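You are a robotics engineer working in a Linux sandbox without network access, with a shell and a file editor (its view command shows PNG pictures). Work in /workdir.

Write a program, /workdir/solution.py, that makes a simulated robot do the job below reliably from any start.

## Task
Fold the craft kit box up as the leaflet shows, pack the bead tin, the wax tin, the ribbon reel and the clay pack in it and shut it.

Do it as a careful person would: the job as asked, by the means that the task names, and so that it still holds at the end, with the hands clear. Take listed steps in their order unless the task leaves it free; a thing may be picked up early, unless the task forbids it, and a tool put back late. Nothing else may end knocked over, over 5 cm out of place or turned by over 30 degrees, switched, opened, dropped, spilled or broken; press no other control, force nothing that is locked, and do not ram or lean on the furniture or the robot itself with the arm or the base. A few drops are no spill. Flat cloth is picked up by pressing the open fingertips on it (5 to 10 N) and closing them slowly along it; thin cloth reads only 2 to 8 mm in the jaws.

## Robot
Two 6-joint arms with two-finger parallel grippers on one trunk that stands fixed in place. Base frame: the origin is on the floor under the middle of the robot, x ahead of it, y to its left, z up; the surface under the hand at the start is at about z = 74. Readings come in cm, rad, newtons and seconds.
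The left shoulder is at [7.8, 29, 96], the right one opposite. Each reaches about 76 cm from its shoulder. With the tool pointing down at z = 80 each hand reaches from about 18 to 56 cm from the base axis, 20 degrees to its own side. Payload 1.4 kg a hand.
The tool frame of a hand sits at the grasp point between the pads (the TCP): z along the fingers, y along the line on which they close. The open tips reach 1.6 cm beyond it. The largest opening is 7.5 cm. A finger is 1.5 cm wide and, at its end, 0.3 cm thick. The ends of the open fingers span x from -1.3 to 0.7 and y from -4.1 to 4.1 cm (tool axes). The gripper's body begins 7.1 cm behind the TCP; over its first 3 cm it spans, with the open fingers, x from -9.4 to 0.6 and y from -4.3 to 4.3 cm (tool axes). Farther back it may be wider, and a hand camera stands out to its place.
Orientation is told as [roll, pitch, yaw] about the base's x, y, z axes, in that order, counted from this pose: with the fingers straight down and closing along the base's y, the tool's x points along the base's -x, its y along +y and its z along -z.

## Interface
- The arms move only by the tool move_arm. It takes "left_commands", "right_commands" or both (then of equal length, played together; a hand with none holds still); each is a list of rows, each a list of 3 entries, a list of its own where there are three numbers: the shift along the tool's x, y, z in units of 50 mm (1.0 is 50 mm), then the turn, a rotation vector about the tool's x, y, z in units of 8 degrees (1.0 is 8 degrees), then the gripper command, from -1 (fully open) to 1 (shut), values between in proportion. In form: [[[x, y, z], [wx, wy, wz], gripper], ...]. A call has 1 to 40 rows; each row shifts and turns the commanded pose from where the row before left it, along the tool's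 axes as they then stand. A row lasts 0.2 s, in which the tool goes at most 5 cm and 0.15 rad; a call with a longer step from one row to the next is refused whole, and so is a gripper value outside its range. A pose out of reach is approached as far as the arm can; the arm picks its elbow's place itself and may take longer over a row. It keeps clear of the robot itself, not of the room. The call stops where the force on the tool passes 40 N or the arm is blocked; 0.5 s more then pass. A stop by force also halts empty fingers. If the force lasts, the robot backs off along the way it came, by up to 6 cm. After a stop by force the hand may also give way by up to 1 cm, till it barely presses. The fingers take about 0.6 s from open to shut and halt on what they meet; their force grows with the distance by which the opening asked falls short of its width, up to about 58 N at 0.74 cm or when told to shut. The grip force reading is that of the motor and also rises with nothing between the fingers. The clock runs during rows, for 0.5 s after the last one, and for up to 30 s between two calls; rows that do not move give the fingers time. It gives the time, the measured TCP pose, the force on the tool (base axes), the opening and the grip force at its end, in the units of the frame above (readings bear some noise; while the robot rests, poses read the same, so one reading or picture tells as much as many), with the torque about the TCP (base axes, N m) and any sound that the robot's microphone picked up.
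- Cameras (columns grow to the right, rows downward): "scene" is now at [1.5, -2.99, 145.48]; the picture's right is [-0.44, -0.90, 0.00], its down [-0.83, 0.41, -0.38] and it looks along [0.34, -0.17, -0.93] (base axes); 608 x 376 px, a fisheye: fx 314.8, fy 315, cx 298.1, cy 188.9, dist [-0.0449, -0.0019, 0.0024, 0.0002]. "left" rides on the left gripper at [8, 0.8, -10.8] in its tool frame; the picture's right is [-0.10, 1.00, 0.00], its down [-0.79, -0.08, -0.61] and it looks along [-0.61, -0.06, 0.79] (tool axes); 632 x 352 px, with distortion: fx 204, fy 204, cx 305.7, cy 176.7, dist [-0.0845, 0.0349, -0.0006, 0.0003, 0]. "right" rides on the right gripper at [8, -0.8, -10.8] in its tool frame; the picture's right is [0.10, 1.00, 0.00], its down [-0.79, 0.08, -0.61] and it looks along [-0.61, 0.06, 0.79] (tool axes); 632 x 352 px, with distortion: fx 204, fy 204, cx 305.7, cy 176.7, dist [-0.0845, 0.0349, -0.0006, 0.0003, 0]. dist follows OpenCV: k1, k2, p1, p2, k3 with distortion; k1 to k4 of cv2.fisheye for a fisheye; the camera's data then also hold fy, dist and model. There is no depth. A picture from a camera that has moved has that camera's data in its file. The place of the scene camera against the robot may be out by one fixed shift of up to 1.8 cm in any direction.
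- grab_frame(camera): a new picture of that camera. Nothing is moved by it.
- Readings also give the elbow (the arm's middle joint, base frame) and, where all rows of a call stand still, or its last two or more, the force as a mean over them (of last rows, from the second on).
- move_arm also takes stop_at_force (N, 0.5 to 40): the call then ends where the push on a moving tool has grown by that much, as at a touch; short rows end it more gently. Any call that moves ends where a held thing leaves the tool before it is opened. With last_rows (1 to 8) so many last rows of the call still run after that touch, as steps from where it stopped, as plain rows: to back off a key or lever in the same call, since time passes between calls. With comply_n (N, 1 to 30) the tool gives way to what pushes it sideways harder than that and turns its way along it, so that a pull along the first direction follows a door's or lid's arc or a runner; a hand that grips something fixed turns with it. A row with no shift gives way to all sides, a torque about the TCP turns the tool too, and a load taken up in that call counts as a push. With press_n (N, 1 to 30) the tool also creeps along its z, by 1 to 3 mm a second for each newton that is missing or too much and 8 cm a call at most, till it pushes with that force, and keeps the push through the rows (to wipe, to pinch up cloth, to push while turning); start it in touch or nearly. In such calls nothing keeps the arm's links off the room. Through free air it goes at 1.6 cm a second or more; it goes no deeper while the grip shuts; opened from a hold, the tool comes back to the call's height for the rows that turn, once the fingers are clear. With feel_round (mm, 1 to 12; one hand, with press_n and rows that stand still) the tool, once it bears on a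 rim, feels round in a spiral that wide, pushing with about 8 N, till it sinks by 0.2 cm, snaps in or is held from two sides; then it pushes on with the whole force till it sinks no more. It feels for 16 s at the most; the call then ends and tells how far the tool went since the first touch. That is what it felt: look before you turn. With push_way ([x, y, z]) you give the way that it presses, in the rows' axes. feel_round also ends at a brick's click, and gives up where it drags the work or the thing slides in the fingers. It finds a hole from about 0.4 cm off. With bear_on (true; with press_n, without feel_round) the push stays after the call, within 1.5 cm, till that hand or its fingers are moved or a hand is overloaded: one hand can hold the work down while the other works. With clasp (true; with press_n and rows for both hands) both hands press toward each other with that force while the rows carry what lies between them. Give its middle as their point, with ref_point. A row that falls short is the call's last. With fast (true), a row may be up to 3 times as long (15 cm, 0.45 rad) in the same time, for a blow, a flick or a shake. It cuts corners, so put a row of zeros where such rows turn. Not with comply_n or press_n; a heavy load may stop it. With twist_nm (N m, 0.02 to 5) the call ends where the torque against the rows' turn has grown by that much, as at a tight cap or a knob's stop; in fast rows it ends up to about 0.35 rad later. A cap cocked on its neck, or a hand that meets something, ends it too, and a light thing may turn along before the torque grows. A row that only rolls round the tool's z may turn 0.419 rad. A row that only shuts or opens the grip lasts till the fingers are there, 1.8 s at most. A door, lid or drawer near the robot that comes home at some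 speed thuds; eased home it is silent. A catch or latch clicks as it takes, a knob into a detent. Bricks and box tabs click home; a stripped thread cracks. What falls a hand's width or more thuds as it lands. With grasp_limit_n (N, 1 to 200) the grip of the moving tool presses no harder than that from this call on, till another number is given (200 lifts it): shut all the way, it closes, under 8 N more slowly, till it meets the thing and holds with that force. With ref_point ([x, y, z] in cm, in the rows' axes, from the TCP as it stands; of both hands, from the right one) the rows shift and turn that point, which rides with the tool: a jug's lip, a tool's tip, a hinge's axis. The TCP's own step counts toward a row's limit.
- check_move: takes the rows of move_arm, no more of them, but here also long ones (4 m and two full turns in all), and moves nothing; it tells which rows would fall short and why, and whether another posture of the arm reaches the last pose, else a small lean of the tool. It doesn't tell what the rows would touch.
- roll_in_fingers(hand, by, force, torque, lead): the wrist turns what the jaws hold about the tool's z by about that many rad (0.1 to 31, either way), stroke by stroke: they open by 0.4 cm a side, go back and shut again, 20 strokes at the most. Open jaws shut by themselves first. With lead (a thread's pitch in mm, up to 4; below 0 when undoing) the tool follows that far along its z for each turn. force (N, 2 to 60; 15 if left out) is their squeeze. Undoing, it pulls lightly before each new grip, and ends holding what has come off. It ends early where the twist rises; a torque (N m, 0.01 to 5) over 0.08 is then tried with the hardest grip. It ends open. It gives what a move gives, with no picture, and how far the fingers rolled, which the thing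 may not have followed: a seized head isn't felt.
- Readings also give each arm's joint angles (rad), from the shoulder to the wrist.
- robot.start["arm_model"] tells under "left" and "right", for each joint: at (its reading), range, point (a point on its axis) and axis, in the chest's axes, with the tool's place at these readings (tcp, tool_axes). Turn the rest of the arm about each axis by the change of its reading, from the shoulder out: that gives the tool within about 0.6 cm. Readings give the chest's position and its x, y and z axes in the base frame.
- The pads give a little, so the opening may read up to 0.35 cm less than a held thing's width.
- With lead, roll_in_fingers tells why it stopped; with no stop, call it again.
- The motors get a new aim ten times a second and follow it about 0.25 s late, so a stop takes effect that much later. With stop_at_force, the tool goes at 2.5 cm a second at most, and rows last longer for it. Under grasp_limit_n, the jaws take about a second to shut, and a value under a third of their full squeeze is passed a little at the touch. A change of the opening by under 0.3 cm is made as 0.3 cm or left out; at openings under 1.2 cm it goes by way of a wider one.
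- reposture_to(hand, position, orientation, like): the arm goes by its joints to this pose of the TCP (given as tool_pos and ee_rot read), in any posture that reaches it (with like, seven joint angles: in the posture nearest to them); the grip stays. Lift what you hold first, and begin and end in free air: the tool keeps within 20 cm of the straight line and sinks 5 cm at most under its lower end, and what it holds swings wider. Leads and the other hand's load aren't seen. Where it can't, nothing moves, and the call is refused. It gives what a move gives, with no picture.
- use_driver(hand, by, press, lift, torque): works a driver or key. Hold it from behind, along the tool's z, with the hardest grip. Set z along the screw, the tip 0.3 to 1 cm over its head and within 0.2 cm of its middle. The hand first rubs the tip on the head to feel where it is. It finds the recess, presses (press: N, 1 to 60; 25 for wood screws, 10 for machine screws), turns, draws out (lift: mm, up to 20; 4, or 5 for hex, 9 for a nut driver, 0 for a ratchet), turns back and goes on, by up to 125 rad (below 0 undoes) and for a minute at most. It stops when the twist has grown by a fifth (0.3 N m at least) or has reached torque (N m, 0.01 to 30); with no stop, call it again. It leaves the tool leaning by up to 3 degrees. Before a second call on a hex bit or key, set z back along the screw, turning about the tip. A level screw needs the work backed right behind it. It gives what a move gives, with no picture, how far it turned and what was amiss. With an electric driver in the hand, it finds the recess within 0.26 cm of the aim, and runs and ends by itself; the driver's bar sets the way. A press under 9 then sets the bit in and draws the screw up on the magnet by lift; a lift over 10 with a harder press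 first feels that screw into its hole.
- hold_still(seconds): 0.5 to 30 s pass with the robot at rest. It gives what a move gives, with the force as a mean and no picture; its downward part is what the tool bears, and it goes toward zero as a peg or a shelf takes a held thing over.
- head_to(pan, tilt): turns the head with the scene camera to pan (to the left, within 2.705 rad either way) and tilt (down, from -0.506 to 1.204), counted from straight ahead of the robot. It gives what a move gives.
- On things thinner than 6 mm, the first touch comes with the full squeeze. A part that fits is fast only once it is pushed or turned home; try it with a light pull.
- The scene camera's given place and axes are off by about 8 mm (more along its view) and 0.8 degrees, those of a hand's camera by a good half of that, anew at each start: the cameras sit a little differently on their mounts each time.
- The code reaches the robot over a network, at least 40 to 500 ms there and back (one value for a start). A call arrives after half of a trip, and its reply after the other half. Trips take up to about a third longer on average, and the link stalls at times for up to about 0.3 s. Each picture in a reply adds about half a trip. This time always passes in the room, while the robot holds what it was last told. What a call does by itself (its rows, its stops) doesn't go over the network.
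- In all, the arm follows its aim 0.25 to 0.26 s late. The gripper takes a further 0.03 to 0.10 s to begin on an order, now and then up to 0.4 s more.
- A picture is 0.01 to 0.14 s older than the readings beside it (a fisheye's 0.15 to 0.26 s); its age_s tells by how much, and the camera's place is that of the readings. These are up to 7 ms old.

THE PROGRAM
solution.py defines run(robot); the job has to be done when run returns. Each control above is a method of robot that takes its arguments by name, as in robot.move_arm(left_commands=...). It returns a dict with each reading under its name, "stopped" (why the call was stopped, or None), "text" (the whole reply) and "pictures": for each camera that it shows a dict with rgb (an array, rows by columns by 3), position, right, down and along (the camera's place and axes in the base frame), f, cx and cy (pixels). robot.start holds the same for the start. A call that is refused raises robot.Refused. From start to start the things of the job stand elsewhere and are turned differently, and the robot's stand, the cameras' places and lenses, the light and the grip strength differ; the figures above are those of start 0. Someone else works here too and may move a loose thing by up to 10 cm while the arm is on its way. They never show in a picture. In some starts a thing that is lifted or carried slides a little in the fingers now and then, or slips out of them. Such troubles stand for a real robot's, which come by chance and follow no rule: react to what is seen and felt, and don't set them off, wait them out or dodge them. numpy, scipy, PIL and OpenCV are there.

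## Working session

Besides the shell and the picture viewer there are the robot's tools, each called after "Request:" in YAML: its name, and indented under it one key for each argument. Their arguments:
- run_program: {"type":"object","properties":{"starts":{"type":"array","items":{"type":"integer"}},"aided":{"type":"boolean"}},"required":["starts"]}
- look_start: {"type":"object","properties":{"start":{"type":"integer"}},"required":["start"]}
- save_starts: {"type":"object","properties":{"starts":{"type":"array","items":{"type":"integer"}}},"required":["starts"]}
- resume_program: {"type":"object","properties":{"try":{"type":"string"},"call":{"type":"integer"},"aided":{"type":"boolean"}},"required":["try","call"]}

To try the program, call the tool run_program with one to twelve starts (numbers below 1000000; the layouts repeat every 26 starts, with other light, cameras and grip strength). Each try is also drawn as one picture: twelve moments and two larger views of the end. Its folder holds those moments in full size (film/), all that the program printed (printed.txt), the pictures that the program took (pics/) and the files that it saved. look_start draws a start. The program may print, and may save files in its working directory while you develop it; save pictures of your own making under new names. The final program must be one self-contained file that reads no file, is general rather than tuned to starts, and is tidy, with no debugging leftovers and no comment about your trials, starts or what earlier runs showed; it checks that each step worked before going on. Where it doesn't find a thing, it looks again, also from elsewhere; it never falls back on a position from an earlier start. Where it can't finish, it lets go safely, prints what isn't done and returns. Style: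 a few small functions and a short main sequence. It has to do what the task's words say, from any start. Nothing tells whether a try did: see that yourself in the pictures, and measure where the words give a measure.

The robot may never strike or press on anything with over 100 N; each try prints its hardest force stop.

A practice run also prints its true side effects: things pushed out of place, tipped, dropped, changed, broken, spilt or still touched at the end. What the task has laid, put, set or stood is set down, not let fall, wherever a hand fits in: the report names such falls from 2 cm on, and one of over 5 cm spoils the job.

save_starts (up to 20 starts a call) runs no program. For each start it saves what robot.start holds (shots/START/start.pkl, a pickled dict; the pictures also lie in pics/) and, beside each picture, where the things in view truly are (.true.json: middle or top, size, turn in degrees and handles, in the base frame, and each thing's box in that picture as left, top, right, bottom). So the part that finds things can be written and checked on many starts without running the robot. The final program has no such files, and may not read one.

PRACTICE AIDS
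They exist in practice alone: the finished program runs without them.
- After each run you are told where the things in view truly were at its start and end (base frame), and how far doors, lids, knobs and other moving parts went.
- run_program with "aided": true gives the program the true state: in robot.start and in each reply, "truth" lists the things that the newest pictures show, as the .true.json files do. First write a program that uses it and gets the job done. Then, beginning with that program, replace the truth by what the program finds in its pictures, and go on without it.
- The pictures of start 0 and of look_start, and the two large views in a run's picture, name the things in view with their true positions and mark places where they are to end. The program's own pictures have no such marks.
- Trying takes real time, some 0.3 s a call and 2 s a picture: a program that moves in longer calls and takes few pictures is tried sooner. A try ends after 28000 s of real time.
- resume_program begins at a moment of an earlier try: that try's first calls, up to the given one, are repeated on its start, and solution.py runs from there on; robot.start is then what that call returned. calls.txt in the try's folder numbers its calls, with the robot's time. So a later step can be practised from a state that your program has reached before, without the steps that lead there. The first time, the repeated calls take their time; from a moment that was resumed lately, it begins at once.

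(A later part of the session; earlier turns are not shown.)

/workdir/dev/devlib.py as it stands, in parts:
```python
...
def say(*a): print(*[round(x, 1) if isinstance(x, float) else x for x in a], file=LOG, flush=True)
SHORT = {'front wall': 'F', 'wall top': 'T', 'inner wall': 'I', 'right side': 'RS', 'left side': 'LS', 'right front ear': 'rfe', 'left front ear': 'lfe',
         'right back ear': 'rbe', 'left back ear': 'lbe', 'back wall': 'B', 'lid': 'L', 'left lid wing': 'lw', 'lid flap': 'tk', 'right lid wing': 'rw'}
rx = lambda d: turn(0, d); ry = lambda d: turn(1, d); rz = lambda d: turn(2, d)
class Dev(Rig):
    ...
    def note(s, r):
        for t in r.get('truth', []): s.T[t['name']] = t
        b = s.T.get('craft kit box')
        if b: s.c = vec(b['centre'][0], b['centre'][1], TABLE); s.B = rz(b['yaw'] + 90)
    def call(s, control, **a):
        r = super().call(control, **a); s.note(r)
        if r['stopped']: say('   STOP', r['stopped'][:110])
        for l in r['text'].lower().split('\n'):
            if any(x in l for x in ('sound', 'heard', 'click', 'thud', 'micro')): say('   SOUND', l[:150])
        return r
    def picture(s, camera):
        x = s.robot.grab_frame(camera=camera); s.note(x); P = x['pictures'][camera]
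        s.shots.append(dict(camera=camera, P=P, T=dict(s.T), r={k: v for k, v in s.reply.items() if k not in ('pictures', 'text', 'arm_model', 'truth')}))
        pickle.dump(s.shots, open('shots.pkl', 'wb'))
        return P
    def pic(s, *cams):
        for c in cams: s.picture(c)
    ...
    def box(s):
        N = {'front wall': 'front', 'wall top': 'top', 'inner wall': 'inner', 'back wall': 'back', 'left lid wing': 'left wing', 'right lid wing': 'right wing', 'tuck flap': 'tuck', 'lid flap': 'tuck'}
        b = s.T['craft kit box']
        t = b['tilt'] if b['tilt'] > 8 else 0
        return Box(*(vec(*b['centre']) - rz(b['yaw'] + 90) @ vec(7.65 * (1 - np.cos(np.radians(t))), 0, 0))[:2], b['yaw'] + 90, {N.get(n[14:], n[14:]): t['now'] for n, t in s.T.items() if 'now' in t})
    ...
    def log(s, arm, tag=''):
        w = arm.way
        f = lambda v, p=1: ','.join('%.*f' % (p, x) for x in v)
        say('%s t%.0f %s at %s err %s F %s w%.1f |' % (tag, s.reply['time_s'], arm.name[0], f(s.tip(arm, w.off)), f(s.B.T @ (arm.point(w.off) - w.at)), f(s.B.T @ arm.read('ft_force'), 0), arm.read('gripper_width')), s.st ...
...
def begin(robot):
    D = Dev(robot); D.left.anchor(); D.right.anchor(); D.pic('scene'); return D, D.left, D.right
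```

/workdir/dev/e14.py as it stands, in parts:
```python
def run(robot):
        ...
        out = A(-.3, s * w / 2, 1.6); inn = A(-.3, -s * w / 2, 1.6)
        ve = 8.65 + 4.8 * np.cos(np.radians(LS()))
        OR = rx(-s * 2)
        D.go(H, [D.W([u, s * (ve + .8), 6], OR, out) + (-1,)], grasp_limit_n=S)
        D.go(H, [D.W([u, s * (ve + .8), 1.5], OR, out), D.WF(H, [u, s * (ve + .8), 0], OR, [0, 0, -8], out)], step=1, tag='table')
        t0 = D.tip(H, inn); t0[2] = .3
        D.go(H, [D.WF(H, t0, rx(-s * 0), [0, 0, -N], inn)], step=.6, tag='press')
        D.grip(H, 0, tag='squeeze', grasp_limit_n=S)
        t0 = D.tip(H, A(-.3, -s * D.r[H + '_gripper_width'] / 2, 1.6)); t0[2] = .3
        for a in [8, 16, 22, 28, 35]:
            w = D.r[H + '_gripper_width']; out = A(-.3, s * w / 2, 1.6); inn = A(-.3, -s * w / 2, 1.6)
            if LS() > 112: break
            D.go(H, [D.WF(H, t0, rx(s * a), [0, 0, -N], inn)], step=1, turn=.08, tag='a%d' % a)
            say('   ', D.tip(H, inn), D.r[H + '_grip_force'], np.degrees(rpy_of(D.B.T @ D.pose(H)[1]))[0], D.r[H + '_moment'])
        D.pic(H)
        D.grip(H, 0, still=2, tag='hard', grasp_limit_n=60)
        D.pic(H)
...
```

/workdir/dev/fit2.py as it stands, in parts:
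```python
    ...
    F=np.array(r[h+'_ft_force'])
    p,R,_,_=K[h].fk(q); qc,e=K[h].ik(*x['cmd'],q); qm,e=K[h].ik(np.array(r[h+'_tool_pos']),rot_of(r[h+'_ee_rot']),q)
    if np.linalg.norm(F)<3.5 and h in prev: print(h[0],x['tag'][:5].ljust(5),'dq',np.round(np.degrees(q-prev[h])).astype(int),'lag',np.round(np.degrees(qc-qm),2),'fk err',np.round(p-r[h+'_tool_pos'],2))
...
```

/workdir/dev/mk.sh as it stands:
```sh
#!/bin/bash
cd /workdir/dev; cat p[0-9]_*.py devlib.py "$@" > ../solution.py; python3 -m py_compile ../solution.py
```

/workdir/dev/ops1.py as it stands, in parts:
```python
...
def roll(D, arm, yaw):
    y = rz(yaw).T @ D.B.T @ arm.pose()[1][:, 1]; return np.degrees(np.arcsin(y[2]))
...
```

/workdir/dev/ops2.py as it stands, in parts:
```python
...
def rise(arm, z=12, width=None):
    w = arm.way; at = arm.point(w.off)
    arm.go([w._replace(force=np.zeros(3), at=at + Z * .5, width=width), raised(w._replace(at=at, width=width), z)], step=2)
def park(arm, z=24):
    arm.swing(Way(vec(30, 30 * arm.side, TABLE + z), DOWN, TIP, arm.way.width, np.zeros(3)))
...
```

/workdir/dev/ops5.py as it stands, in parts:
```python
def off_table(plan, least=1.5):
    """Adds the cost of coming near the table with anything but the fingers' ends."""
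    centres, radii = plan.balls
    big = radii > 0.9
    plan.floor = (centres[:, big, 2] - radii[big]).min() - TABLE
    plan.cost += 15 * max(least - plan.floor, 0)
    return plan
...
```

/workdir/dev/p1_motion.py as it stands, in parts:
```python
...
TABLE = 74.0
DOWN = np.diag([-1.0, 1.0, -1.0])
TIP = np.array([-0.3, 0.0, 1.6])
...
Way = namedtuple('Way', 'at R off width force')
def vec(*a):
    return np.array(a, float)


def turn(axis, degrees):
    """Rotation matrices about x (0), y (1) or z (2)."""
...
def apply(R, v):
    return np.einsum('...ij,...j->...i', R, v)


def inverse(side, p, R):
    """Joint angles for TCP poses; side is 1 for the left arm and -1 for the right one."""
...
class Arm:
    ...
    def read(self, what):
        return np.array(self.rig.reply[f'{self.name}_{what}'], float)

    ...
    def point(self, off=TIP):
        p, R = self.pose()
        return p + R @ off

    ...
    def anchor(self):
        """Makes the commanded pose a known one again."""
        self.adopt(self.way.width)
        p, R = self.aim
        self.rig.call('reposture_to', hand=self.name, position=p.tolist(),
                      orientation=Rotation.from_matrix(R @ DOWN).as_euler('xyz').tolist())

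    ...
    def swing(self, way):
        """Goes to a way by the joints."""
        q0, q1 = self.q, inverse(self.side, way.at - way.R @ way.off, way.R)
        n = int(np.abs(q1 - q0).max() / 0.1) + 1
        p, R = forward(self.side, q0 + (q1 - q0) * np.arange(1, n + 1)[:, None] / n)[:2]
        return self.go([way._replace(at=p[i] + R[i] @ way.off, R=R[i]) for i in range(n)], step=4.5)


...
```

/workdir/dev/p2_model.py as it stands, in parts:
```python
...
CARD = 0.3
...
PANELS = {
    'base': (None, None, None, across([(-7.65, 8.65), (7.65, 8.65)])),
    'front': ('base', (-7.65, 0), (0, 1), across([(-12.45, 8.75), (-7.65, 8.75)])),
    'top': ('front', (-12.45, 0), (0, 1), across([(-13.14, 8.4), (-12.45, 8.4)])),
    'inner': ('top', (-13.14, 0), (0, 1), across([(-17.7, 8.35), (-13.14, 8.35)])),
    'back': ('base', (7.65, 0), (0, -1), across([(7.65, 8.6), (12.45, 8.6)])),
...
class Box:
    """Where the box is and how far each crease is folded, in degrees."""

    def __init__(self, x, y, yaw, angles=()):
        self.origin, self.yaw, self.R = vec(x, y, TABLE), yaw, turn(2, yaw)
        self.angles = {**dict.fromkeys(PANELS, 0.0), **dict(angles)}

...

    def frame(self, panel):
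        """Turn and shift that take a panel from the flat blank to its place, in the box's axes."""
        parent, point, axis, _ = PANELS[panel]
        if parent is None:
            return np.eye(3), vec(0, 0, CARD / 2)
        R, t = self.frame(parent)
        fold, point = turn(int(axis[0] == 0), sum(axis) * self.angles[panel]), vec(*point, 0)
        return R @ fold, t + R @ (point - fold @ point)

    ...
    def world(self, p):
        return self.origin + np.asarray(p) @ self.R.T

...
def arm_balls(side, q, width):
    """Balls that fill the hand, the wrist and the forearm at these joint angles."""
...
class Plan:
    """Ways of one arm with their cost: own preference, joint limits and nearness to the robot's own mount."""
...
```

View /workdir/tmp/a.png

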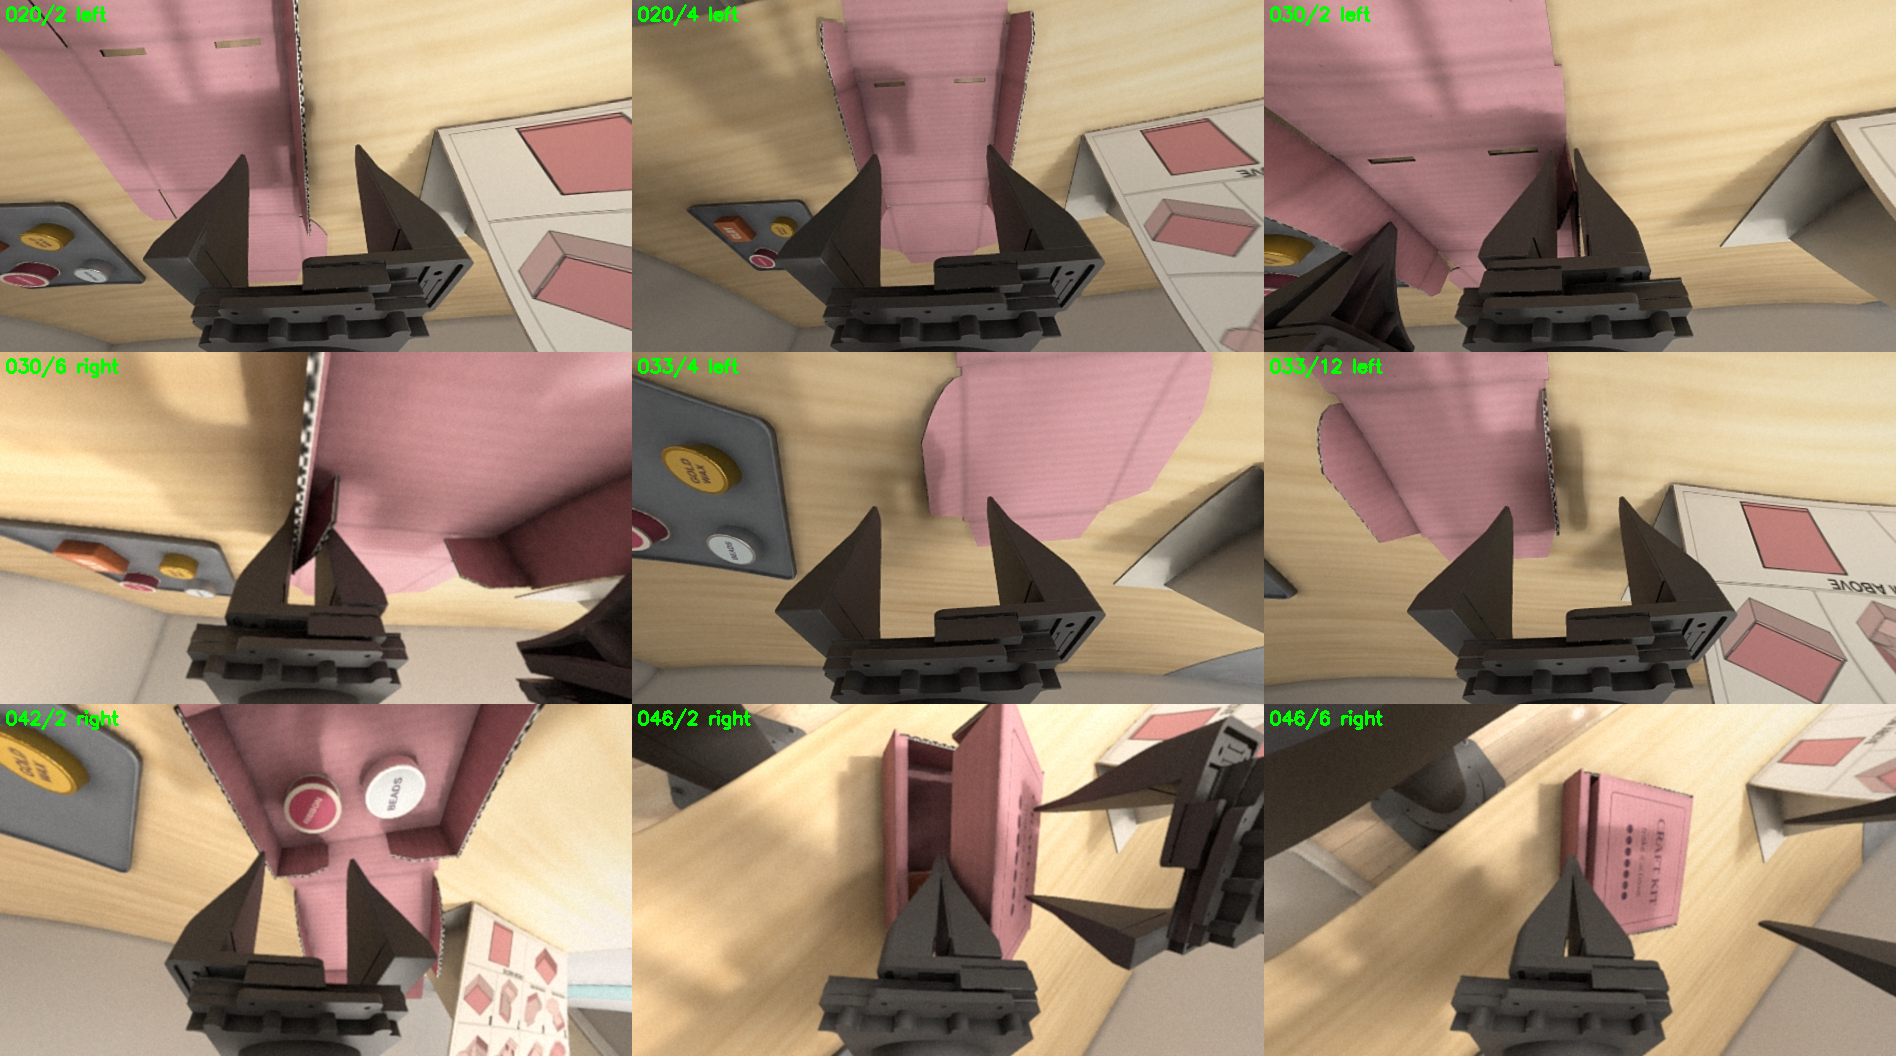

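```bash
cd /workdir
cat > dev/p3_vision.py <<'E'


# ---------------------------------------------------------------- seeing

def unit(v):
    return v / (np.linalg.norm(v, axis=-1, keepdims=True) + 1e-9)


def twist(move, about):
    """The rigid motion (turn, shift) of a shift in cm and a rotation vector in degrees about a point."""
    R = Rotation.from_rotvec(np.radians(move[3:])).as_matrix()
    return R, about - R @ about + move[:3]


class View:
    """A picture, with what hides the scene in it and a correction of its camera's pose."""

    def __init__(self, picture, pivot, balls=None):
        self.picture, self.pivot, self.balls, self.error = picture, pivot, balls, np.zeros(6)
        self.rgb = picture['rgb'].astype(np.float32)
        logs = np.log(cv2.GaussianBlur(self.rgb, (0, 0), 0.7) + 12)
        pink = logs[..., 0] + logs[..., 2] - 2 * logs[..., 1]
        dark = cv2.morphologyEx(((self.rgb.max(-1) < 75) & (pink < 0.2)).astype(np.uint8), cv2.MORPH_OPEN, np.ones((4, 4)))
        self.maps = np.dstack([np.clip(pink, -0.1, 0.25) / 0.25, logs.mean(-1), 1 - cv2.dilate(dark, np.ones((5, 5)))]).astype(np.float32)

    def pose(self):
        R, t = twist(self.error, self.pivot)
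        return R @ self.picture['position'] + t, R @ np.array([self.picture[k] for k in ('right', 'down', 'along')]).T

    def pixels(self, points):
        eye, axes = self.pose()
        x, y, z = np.moveaxis((points - eye) @ axes, -1, 0)
        r, k = np.hypot(x, y) + 1e-9, self.picture['dist']
        if self.picture['model'] == 'radial':
            a = np.minimum(r / np.maximum(z, 1e-3), 3)
            bent = a * (1 + k[0] * a ** 2 + k[1] * a ** 4)
        else:
            a = np.arctan2(r, z)
            bent = a * (1 + k[0] * a ** 2 + k[1] * a ** 4 + k[2] * a ** 6 + k[3] * a ** 8)
        return np.stack([self.picture['f'] * bent * x / r + self.picture['cx'], self.picture['fy'] * bent * y / r + self.picture['cy']], -1)

    def sample(self, points, maps=None):
        return cv2.remap(self.maps if maps is None else maps, self.pixels(points).astype(np.float32), None, cv2.INTER_LINEAR)


def outline_samples():
    """Points along the edges of all panels, with the edge's direction and the panel's number."""
    rows = []
    for n, (_, _, _, outline) in enumerate(PANELS.values()):
        corners = np.pad(outline, ((0, 0), (0, 1)))
        for a, b in zip(corners, np.roll(corners, -1, 0)):
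            count = max(int(np.linalg.norm(b - a) / 0.55), 1)
            rows += [(*(a + (b - a) * (i + 0.5) / count), *unit(b - a), n) for i in range(count)]
    rows = np.array(rows)
    return rows[:, :3], rows[:, 3:6], rows[:, 6].astype(int)


def lineage(panel):
    return [panel] + lineage(PANELS[panel][0]) if panel else []


SAMPLES = outline_samples()
MOVED_BY = np.array([[hinge in lineage(panel) for hinge in PANELS] for panel in PANELS])


def placed(box):
    """The turns and shifts of all panels in the base frame."""
    frames = [box.frame(panel) for panel in PANELS]
    return box.R @ np.array([R for R, _ in frames]), box.world([t for _, t in frames])


def first_hits(frames, eye, rays):
    """The panel that each ray meets first (or -1), and how far off."""
    depth = np.full((len(PANELS), len(rays)), np.inf)
    for n, (R, t, (_, _, _, outline)) in enumerate(zip(*frames, PANELS.values())):
        start, way = (eye - t) @ R, rays @ R
        far = (np.sign(start[2]) * CARD / 2 - start[2]) / (way[:, 2] + 1e-9)
        corners = np.array(outline)
        edges, to = np.roll(corners, -1, 0) - corners, (start[:2] + far[:, None] * way[:, :2])[:, None] - corners
        sides = edges[:, 0] * to[..., 1] - edges[:, 1] * to[..., 0]
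        depth[n] = np.where(((sides > 0).all(1) | (sides < 0).all(1)) & (far > 0), far, np.inf)
    return np.where(np.isfinite(depth.min(0)), depth.argmin(0), -1), depth.min(0)


def seen_edges(box, view):
    """The edge points in view: place, direction out of the panel, panel, and whether the background lies beyond."""
    frames, eye = placed(box), view.pose()[0]
    points, along, panel = SAMPLES
    R, t = frames[0][panel], frames[1][panel]
    normal = R[..., 2] * np.sign(np.sum((eye - t) * R[..., 2], -1))[:, None]
    points = apply(R, points) + t + normal * CARD / 2
    ray, far = unit(points - eye), np.linalg.norm(points - eye, axis=-1)
    out = unit(np.cross(ray, apply(R, along)))
    middles = np.array([[*np.mean(outline, 0), 0] for _, _, _, outline in PANELS.values()])
    out *= np.sign(np.sum(out * (points - apply(R, middles[panel]) - t - normal * CARD / 2), -1))[:, None]
    inner, _ = first_hits(frames, eye, unit(points - 0.06 * out - eye))
    outer, beyond = first_hits(frames, eye, unit(points + 0.45 * out - eye))
    flush = (np.abs(np.sum(frames[0][outer][..., 2] * normal, -1)) > 0.93) & (beyond < far + 1.2)
    keep = (inner == panel) & ((outer < 0) | ~flush & (beyond > far - 0.6))
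    if view.balls is not None:
        centres, radii = view.balls
        ahead = np.clip(ray @ (centres - eye).T, 0, far[:, None])
        keep &= (np.linalg.norm(eye + ahead[..., None] * ray[:, None] - centres, axis=-1) > radii).all(1)
    return points[keep], out[keep] * far[keep, None], panel[keep], outer[keep] < 0, frames


def edge_evidence(view, points, out, rim, reach):
    """How much the picture looks like an edge at offsets (in pixels) across each point."""
    offsets = np.arange(-reach - 1, reach + 2.0)
    pink, light, known = np.moveaxis(view.sample(points[:, None] + out[:, None] * offsets[:, None] / view.picture['f']), -1, 0)
    fade, shade = pink[:, :-2] - pink[:, 2:], np.abs(light[:, :-2] - light[:, 2:])
    strength = np.where(rim[:, None], np.maximum(fade, 0), 0.5 * np.tanh(np.maximum(fade, 0) + 3 * shade))
    known = known[:, :-2] * known[:, 2:]
    return offsets[1:-1], strength ** 2 * known, known[:, reach]


def fit(box, view, loose, spread, scales=(16, 16, 10, 10, 6, 6, 4, 3, 2, 2, 1.5)):
    """Moves the box, its creases and the camera onto the picture's edges, each within its uncertainty.

    loose: uncertainty of x, y, yaw and tilt and of the creases by name; spread: that of the camera's pose.
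    Gives the box, the support in the picture and what uncertainty is left."""
    names = ['x', 'y', 'yaw', 'tilt', *PANELS]
    sigma = np.concatenate([[loose.get(name, 0) for name in names], spread]) + 1e-4
    start, error, change = box, view.error.copy(), np.zeros(len(sigma))
    hinges = np.array([[*(point or (0, 0)), 0, *(axis or (0, 0)), 0] for _, point, axis, _ in PANELS.values()])
    for scale in scales:
        points, out, panel, rim, (R, t) = seen_edges(box, view)
        if len(points) < 10:
            return box, -np.inf, dict(zip(names, sigma))
        offsets, evidence, known = edge_evidence(view, points, out, rim, int(2 * scale) + 1)
        weights = evidence * np.exp(-0.5 * (offsets / scale) ** 2) * np.where(rim, 1, np.clip((8 - scale) / 5, 0, 1))[:, None]
        total = weights.sum(1) + 1e-6
        miss = weights @ offsets / total
        trust = total / (total + 0.15) / (2 + np.sum(weights * (offsets - miss[:, None]) ** 2, 1) / total + 0.3 * scale ** 2)
        pull = out / np.sum(out ** 2, -1)[:, None] * view.picture['f']
        spin = lambda axis, about: np.radians(np.sum(np.cross(axis, points[:, None] - about) * pull[:, None], -1))
        J = np.hstack([pull[:, :2], spin(vec(0, 0, 1), box.origin), spin(box.R[:, 1], box.world(vec(7.65, 0, 0))),
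                       spin(apply(R, hinges[:, 3:]), apply(R, hinges[:, :3]) + t) * MOVED_BY[panel],
                       -pull, -spin(np.eye(3), view.pivot + view.error[:3])])
        weight = trust
        for _ in range(3):
            H = J.T @ (J * weight[:, None]) / 2 + np.diag(sigma ** -2)
            step = np.linalg.solve(H, J.T @ (weight * miss) / 2 - change / sigma ** 2)
            weight = trust / (1 + ((miss - J @ step) / (0.5 * scale + 0.5)) ** 2)
        change += step
        box, view.error = start.changed(dict(zip(names, change))), error + change[-6:]
    support = np.sum(known * (total / (total + 0.15) - 0.45)) - 0.5 * np.sum((change / sigma) ** 2)
    return box, support, dict(zip(names, np.sqrt(np.diag(np.linalg.inv(H)))))
E
python3 - <<'E'
import re
s=open('/workdir/dev/p2_model.py').read()
old=s[s.index("    def __init__(self, x, y, yaw, angles=()):"):s.index("    def frame(self, panel):")]
new='''    def __init__(self, x, y, yaw, angles=(), tilt=0.0):
        self.x, self.y, self.yaw, self.tilt = x, y, yaw, tilt
        self.R = turn(2, yaw) @ turn(1, tilt)
        self.origin = vec(x, y, TABLE) + (turn(2, yaw) - self.R) @ vec(7.65, 0, 0)
        self.angles = {**dict.fromkeys(PANELS, 0.0), **dict(angles)}

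    def folded(self, **angles):
        return Box(self.x, self.y, self.yaw, {**self.angles, **{k.replace('_', ' '): a for k, a in angles.items()}}, self.tilt)

    def tilted(self, degrees, u=7.65):
        """The box tipped about its back crease; the front rises with the angle."""
        return Box(self.x, self.y, self.yaw, self.angles, degrees)

    def changed(self, by):
        return Box(*(getattr(self, k) + by.get(k, 0) for k in ('x', 'y', 'yaw')),
                   {k: a + by.get(k, 0) for k, a in self.angles.items()}, self.tilt + by.get('tilt', 0))

'''
open('/workdir/dev/p2_model.py','w').write(s.replace(old,new))
E
cat > dev/vt.py <<'E'
import glob,pickle,sys,time,json
for f in sorted(glob.glob('/workdir/dev/p[0-3]_*.py')): exec(open(f).read())
np.set_printoptions(legacy="1.25", precision=1, suppress=True, linewidth=200)
NAMES = {'front wall': 'front', 'wall top': 'top', 'inner wall': 'inner', 'back wall': 'back', 'left lid wing': 'left wing', 'right lid wing': 'right wing', 'lid flap': 'tuck'}
def true_box(T):
    b = T['craft kit box']; t = b['tilt'] if b['tilt'] > 2 else 0
    return Box(*(vec(*b['centre']) - turn(2, b['yaw'] + 90) @ vec(7.65 * (1 - np.cos(np.radians(t))) + .15*np.sin(np.radians(t)), 0, 0))[:2], b['yaw'] + 90, {NAMES.get(n[14:], n[14:]): t['now'] for n, t in T.items() if 'now' in t}, t)
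def tool(r, name):
    return vec(*r[name+'_tool_pos']), Rotation.from_euler('xyz', r[name+'_ee_rot']).as_matrix() @ DOWN
def view_of(s):
    r, cam = s['r'], s['camera']; B = []
    for name, side in (('left', 1), ('right', -1)):
        if name != cam:
            p, R = tool(r, name); c, rad = arm_balls(side, inverse(side, p, R)[None], r[name+'_gripper_width']); B.append((c[0], rad + .7))
    balls = np.concatenate([b[0] for b in B]), np.concatenate([b[1] for b in B])
    if cam == 'scene': return View(s['P'], s['P']['position'], balls)
    p, R = tool(r, cam); return View(s['P'], p + R @ TIP, balls)
def draw(box, view, k=1, text=''):
    im = cv2.resize(view.picture['rgb'][..., ::-1], None, fx=k, fy=k, interpolation=cv2.INTER_CUBIC)
    pts, out, panel, rim, _ = seen_edges(box, view)
    for p, r in zip(view.pixels(pts), rim): cv2.circle(im, tuple(int(x) for x in np.round(((p + .5) * k - .5) * 8)), 8, (255, 0, 0) if r else (0, 200, 0), -1, cv2.LINE_AA, 3)
    cv2.putText(im, text, (5, 20), 0, .6, (0, 255, 0), 2); return im
def sheet(ims, cols, f='tmp/a.png'):
    h, w = ims[0].shape[:2]; ims = [cv2.resize(i, (w, h)) for i in ims]; ims += [ims[0] * 0] * (-len(ims) % cols)
    cv2.imwrite(f, np.vstack([np.hstack(ims[i:i + cols]) for i in range(0, len(ims), cols)]))
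def shots(r): return pickle.load(open(glob.glob(f'/workdir/runs/{r}_*/shots.pkl')[0], 'rb'))
E
cat > tmp/t1.py <<'E'
exec(open('dev/vt.py').read())
ims=[]
for r,i in (('020',2),('020',4),('030',2),('030',6),('033',4),('033',12),('042',2),('046',2),('046',6)):
    s=shots(r)[i]; v=view_of(s); b=true_box(s['T']); t=time.time()
    b2,sup,left=fit(b,v,{k:2 for k in PANELS},[.7]*3+[3]*3)
    print(r,i,s['camera'],v.error,round(sup),round(time.time()-t,2),{k:round(b2.angles[k]-b.angles[k]) for k in PANELS if abs(b2.angles[k]-b.angles[k])>2})
    ims.append(draw(b2,v,1,f'{r}/{i}'))
sheet(ims,3)
E
python3 tmp/t1.py
```

```text
020 2 left [ 0.3  0.3 -0.   1.2  1.   3.3] 45 0.26 {}
020 4 left [ 0.7  0.4 -0.4  1.4  1.2  3.6] 51 0.14 {}
030 2 left [ 0.7  0.4 -0.1  1.8  1.4  3. ] 38 0.12 {}
030 6 right [-0.1 -0.9 -0.2 -0.9  0.7 -0.7] 29 0.09 {}
033 4 left [ 0.3  1.1 -0.   0.4  0.2  2.4] 22 0.09 {}
033 12 left [ 0.1  0.7 -0.1  0.4  0.4  4.3] 37 0.1 {}
042 2 right [ 0.3 -0.6 -0.4 -1.2  1.  -0.6] 42 0.1 {}
046 2 right [ 0.3 -0.7 -0.4 -0.4  0.5  0.1] 25 0.1 {}
046 6 right [ 0.2 -0.5 -0.6 -0.6  0.6 -0.1] 45 0.09 {}
```

View /workdir/tmp/a.png

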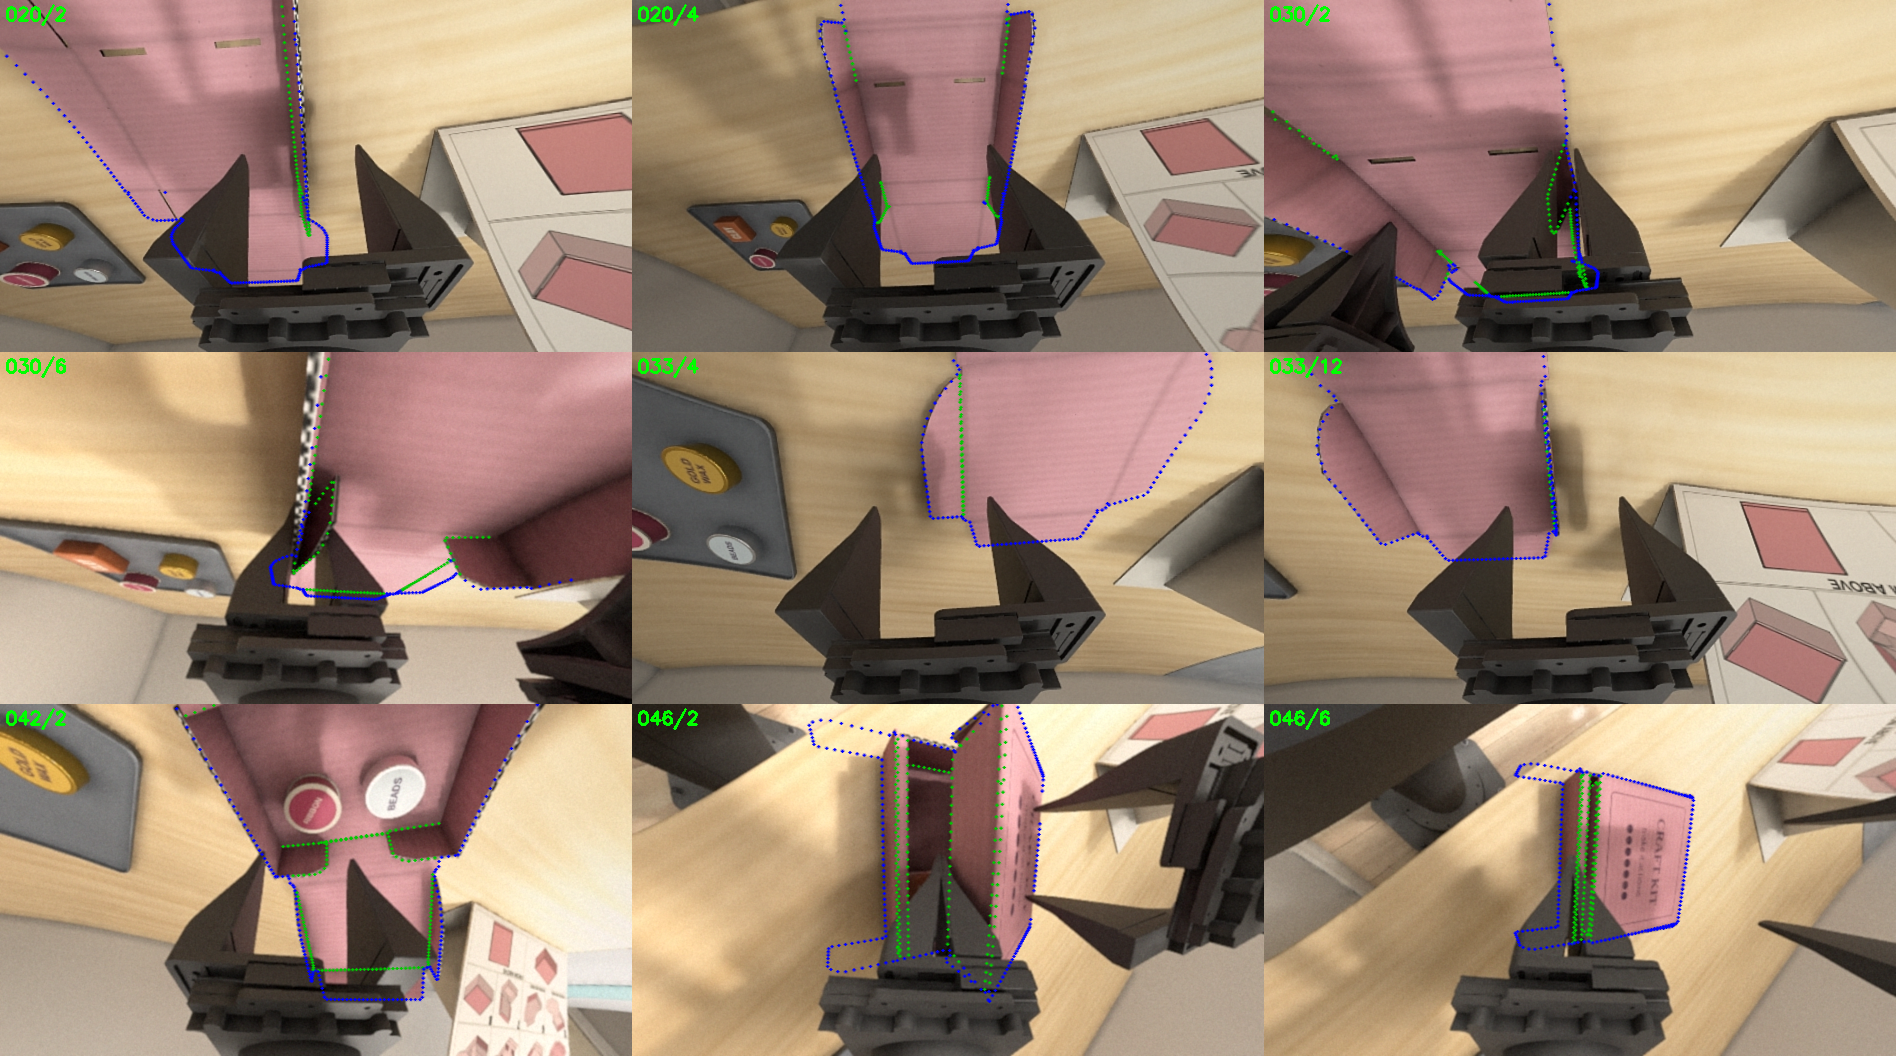

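```bash
cd /workdir; cat > dev/e35.py <<'E'
def run(robot):
    D, L, R = begin(robot); D.pic('left', 'right')
    park(L); park(R); D.call('head_to', pan=0.15, tilt=1.1); D.pic('scene')
    rng = np.random.default_rng(1); box = D.box
    for arm in (L, R):
        n = 0
        for _ in range(3000):
            at = box.world(vec(rng.uniform(-10, 20), rng.uniform(-12, 12), rng.uniform(5, 14)))
            h = np.degrees(np.arctan2(at[1] - 30 * arm.side, at[0] - 6))
            Rr = turn(2, h) @ turn(1, -rng.uniform(-5, 35)) @ turn(0, rng.uniform(-25, 25)) @ turn(2, rng.uniform(-100, 100)) @ DOWN
            w = Way(at, Rr, TIP, 7.5, np.zeros(3)); p = off_table(Plan(arm, [w]))
            if p.cost > 1 or at[1] > 30: continue
            arm.swing(w); D.pic(arm.name); n += 1
            if n == 12: break
        rise(arm, 20); park(arm)
    D.pic('scene')
E
dev/mk.sh ops2.py ops3.py ops4.py ops5.py ops6.py e35.py
python3 - <<'E'
import pickle,cv2,numpy as np
exec(open('dev/vt.py').read())
ims=[]
for st in (0,1,2,4):
    s=pickle.load(open(f'shots/{st}/start.pkl','rb'))
    for cam in ('left','right'):
        p,R=tool(s,cam); v=View(s['pictures'][cam],p)
        im=cv2.resize(v.picture['rgb'][130:230,220:400,::-1],None,fx=5,fy=5,interpolation=cv2.INTER_CUBIC)
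        for y in (-3.75,3.75):
            for x in (.7,-.3,-1.3):
                q=(v.pixels(p+R@vec(x,y,1.6))-(220,130)+.5)*5
                cv2.circle(im,(int(q[0]),int(q[1])),3,(0,0,255),-1)
        ims.append(im)
sheet(ims,2)
E
```

```text
(no output)
```

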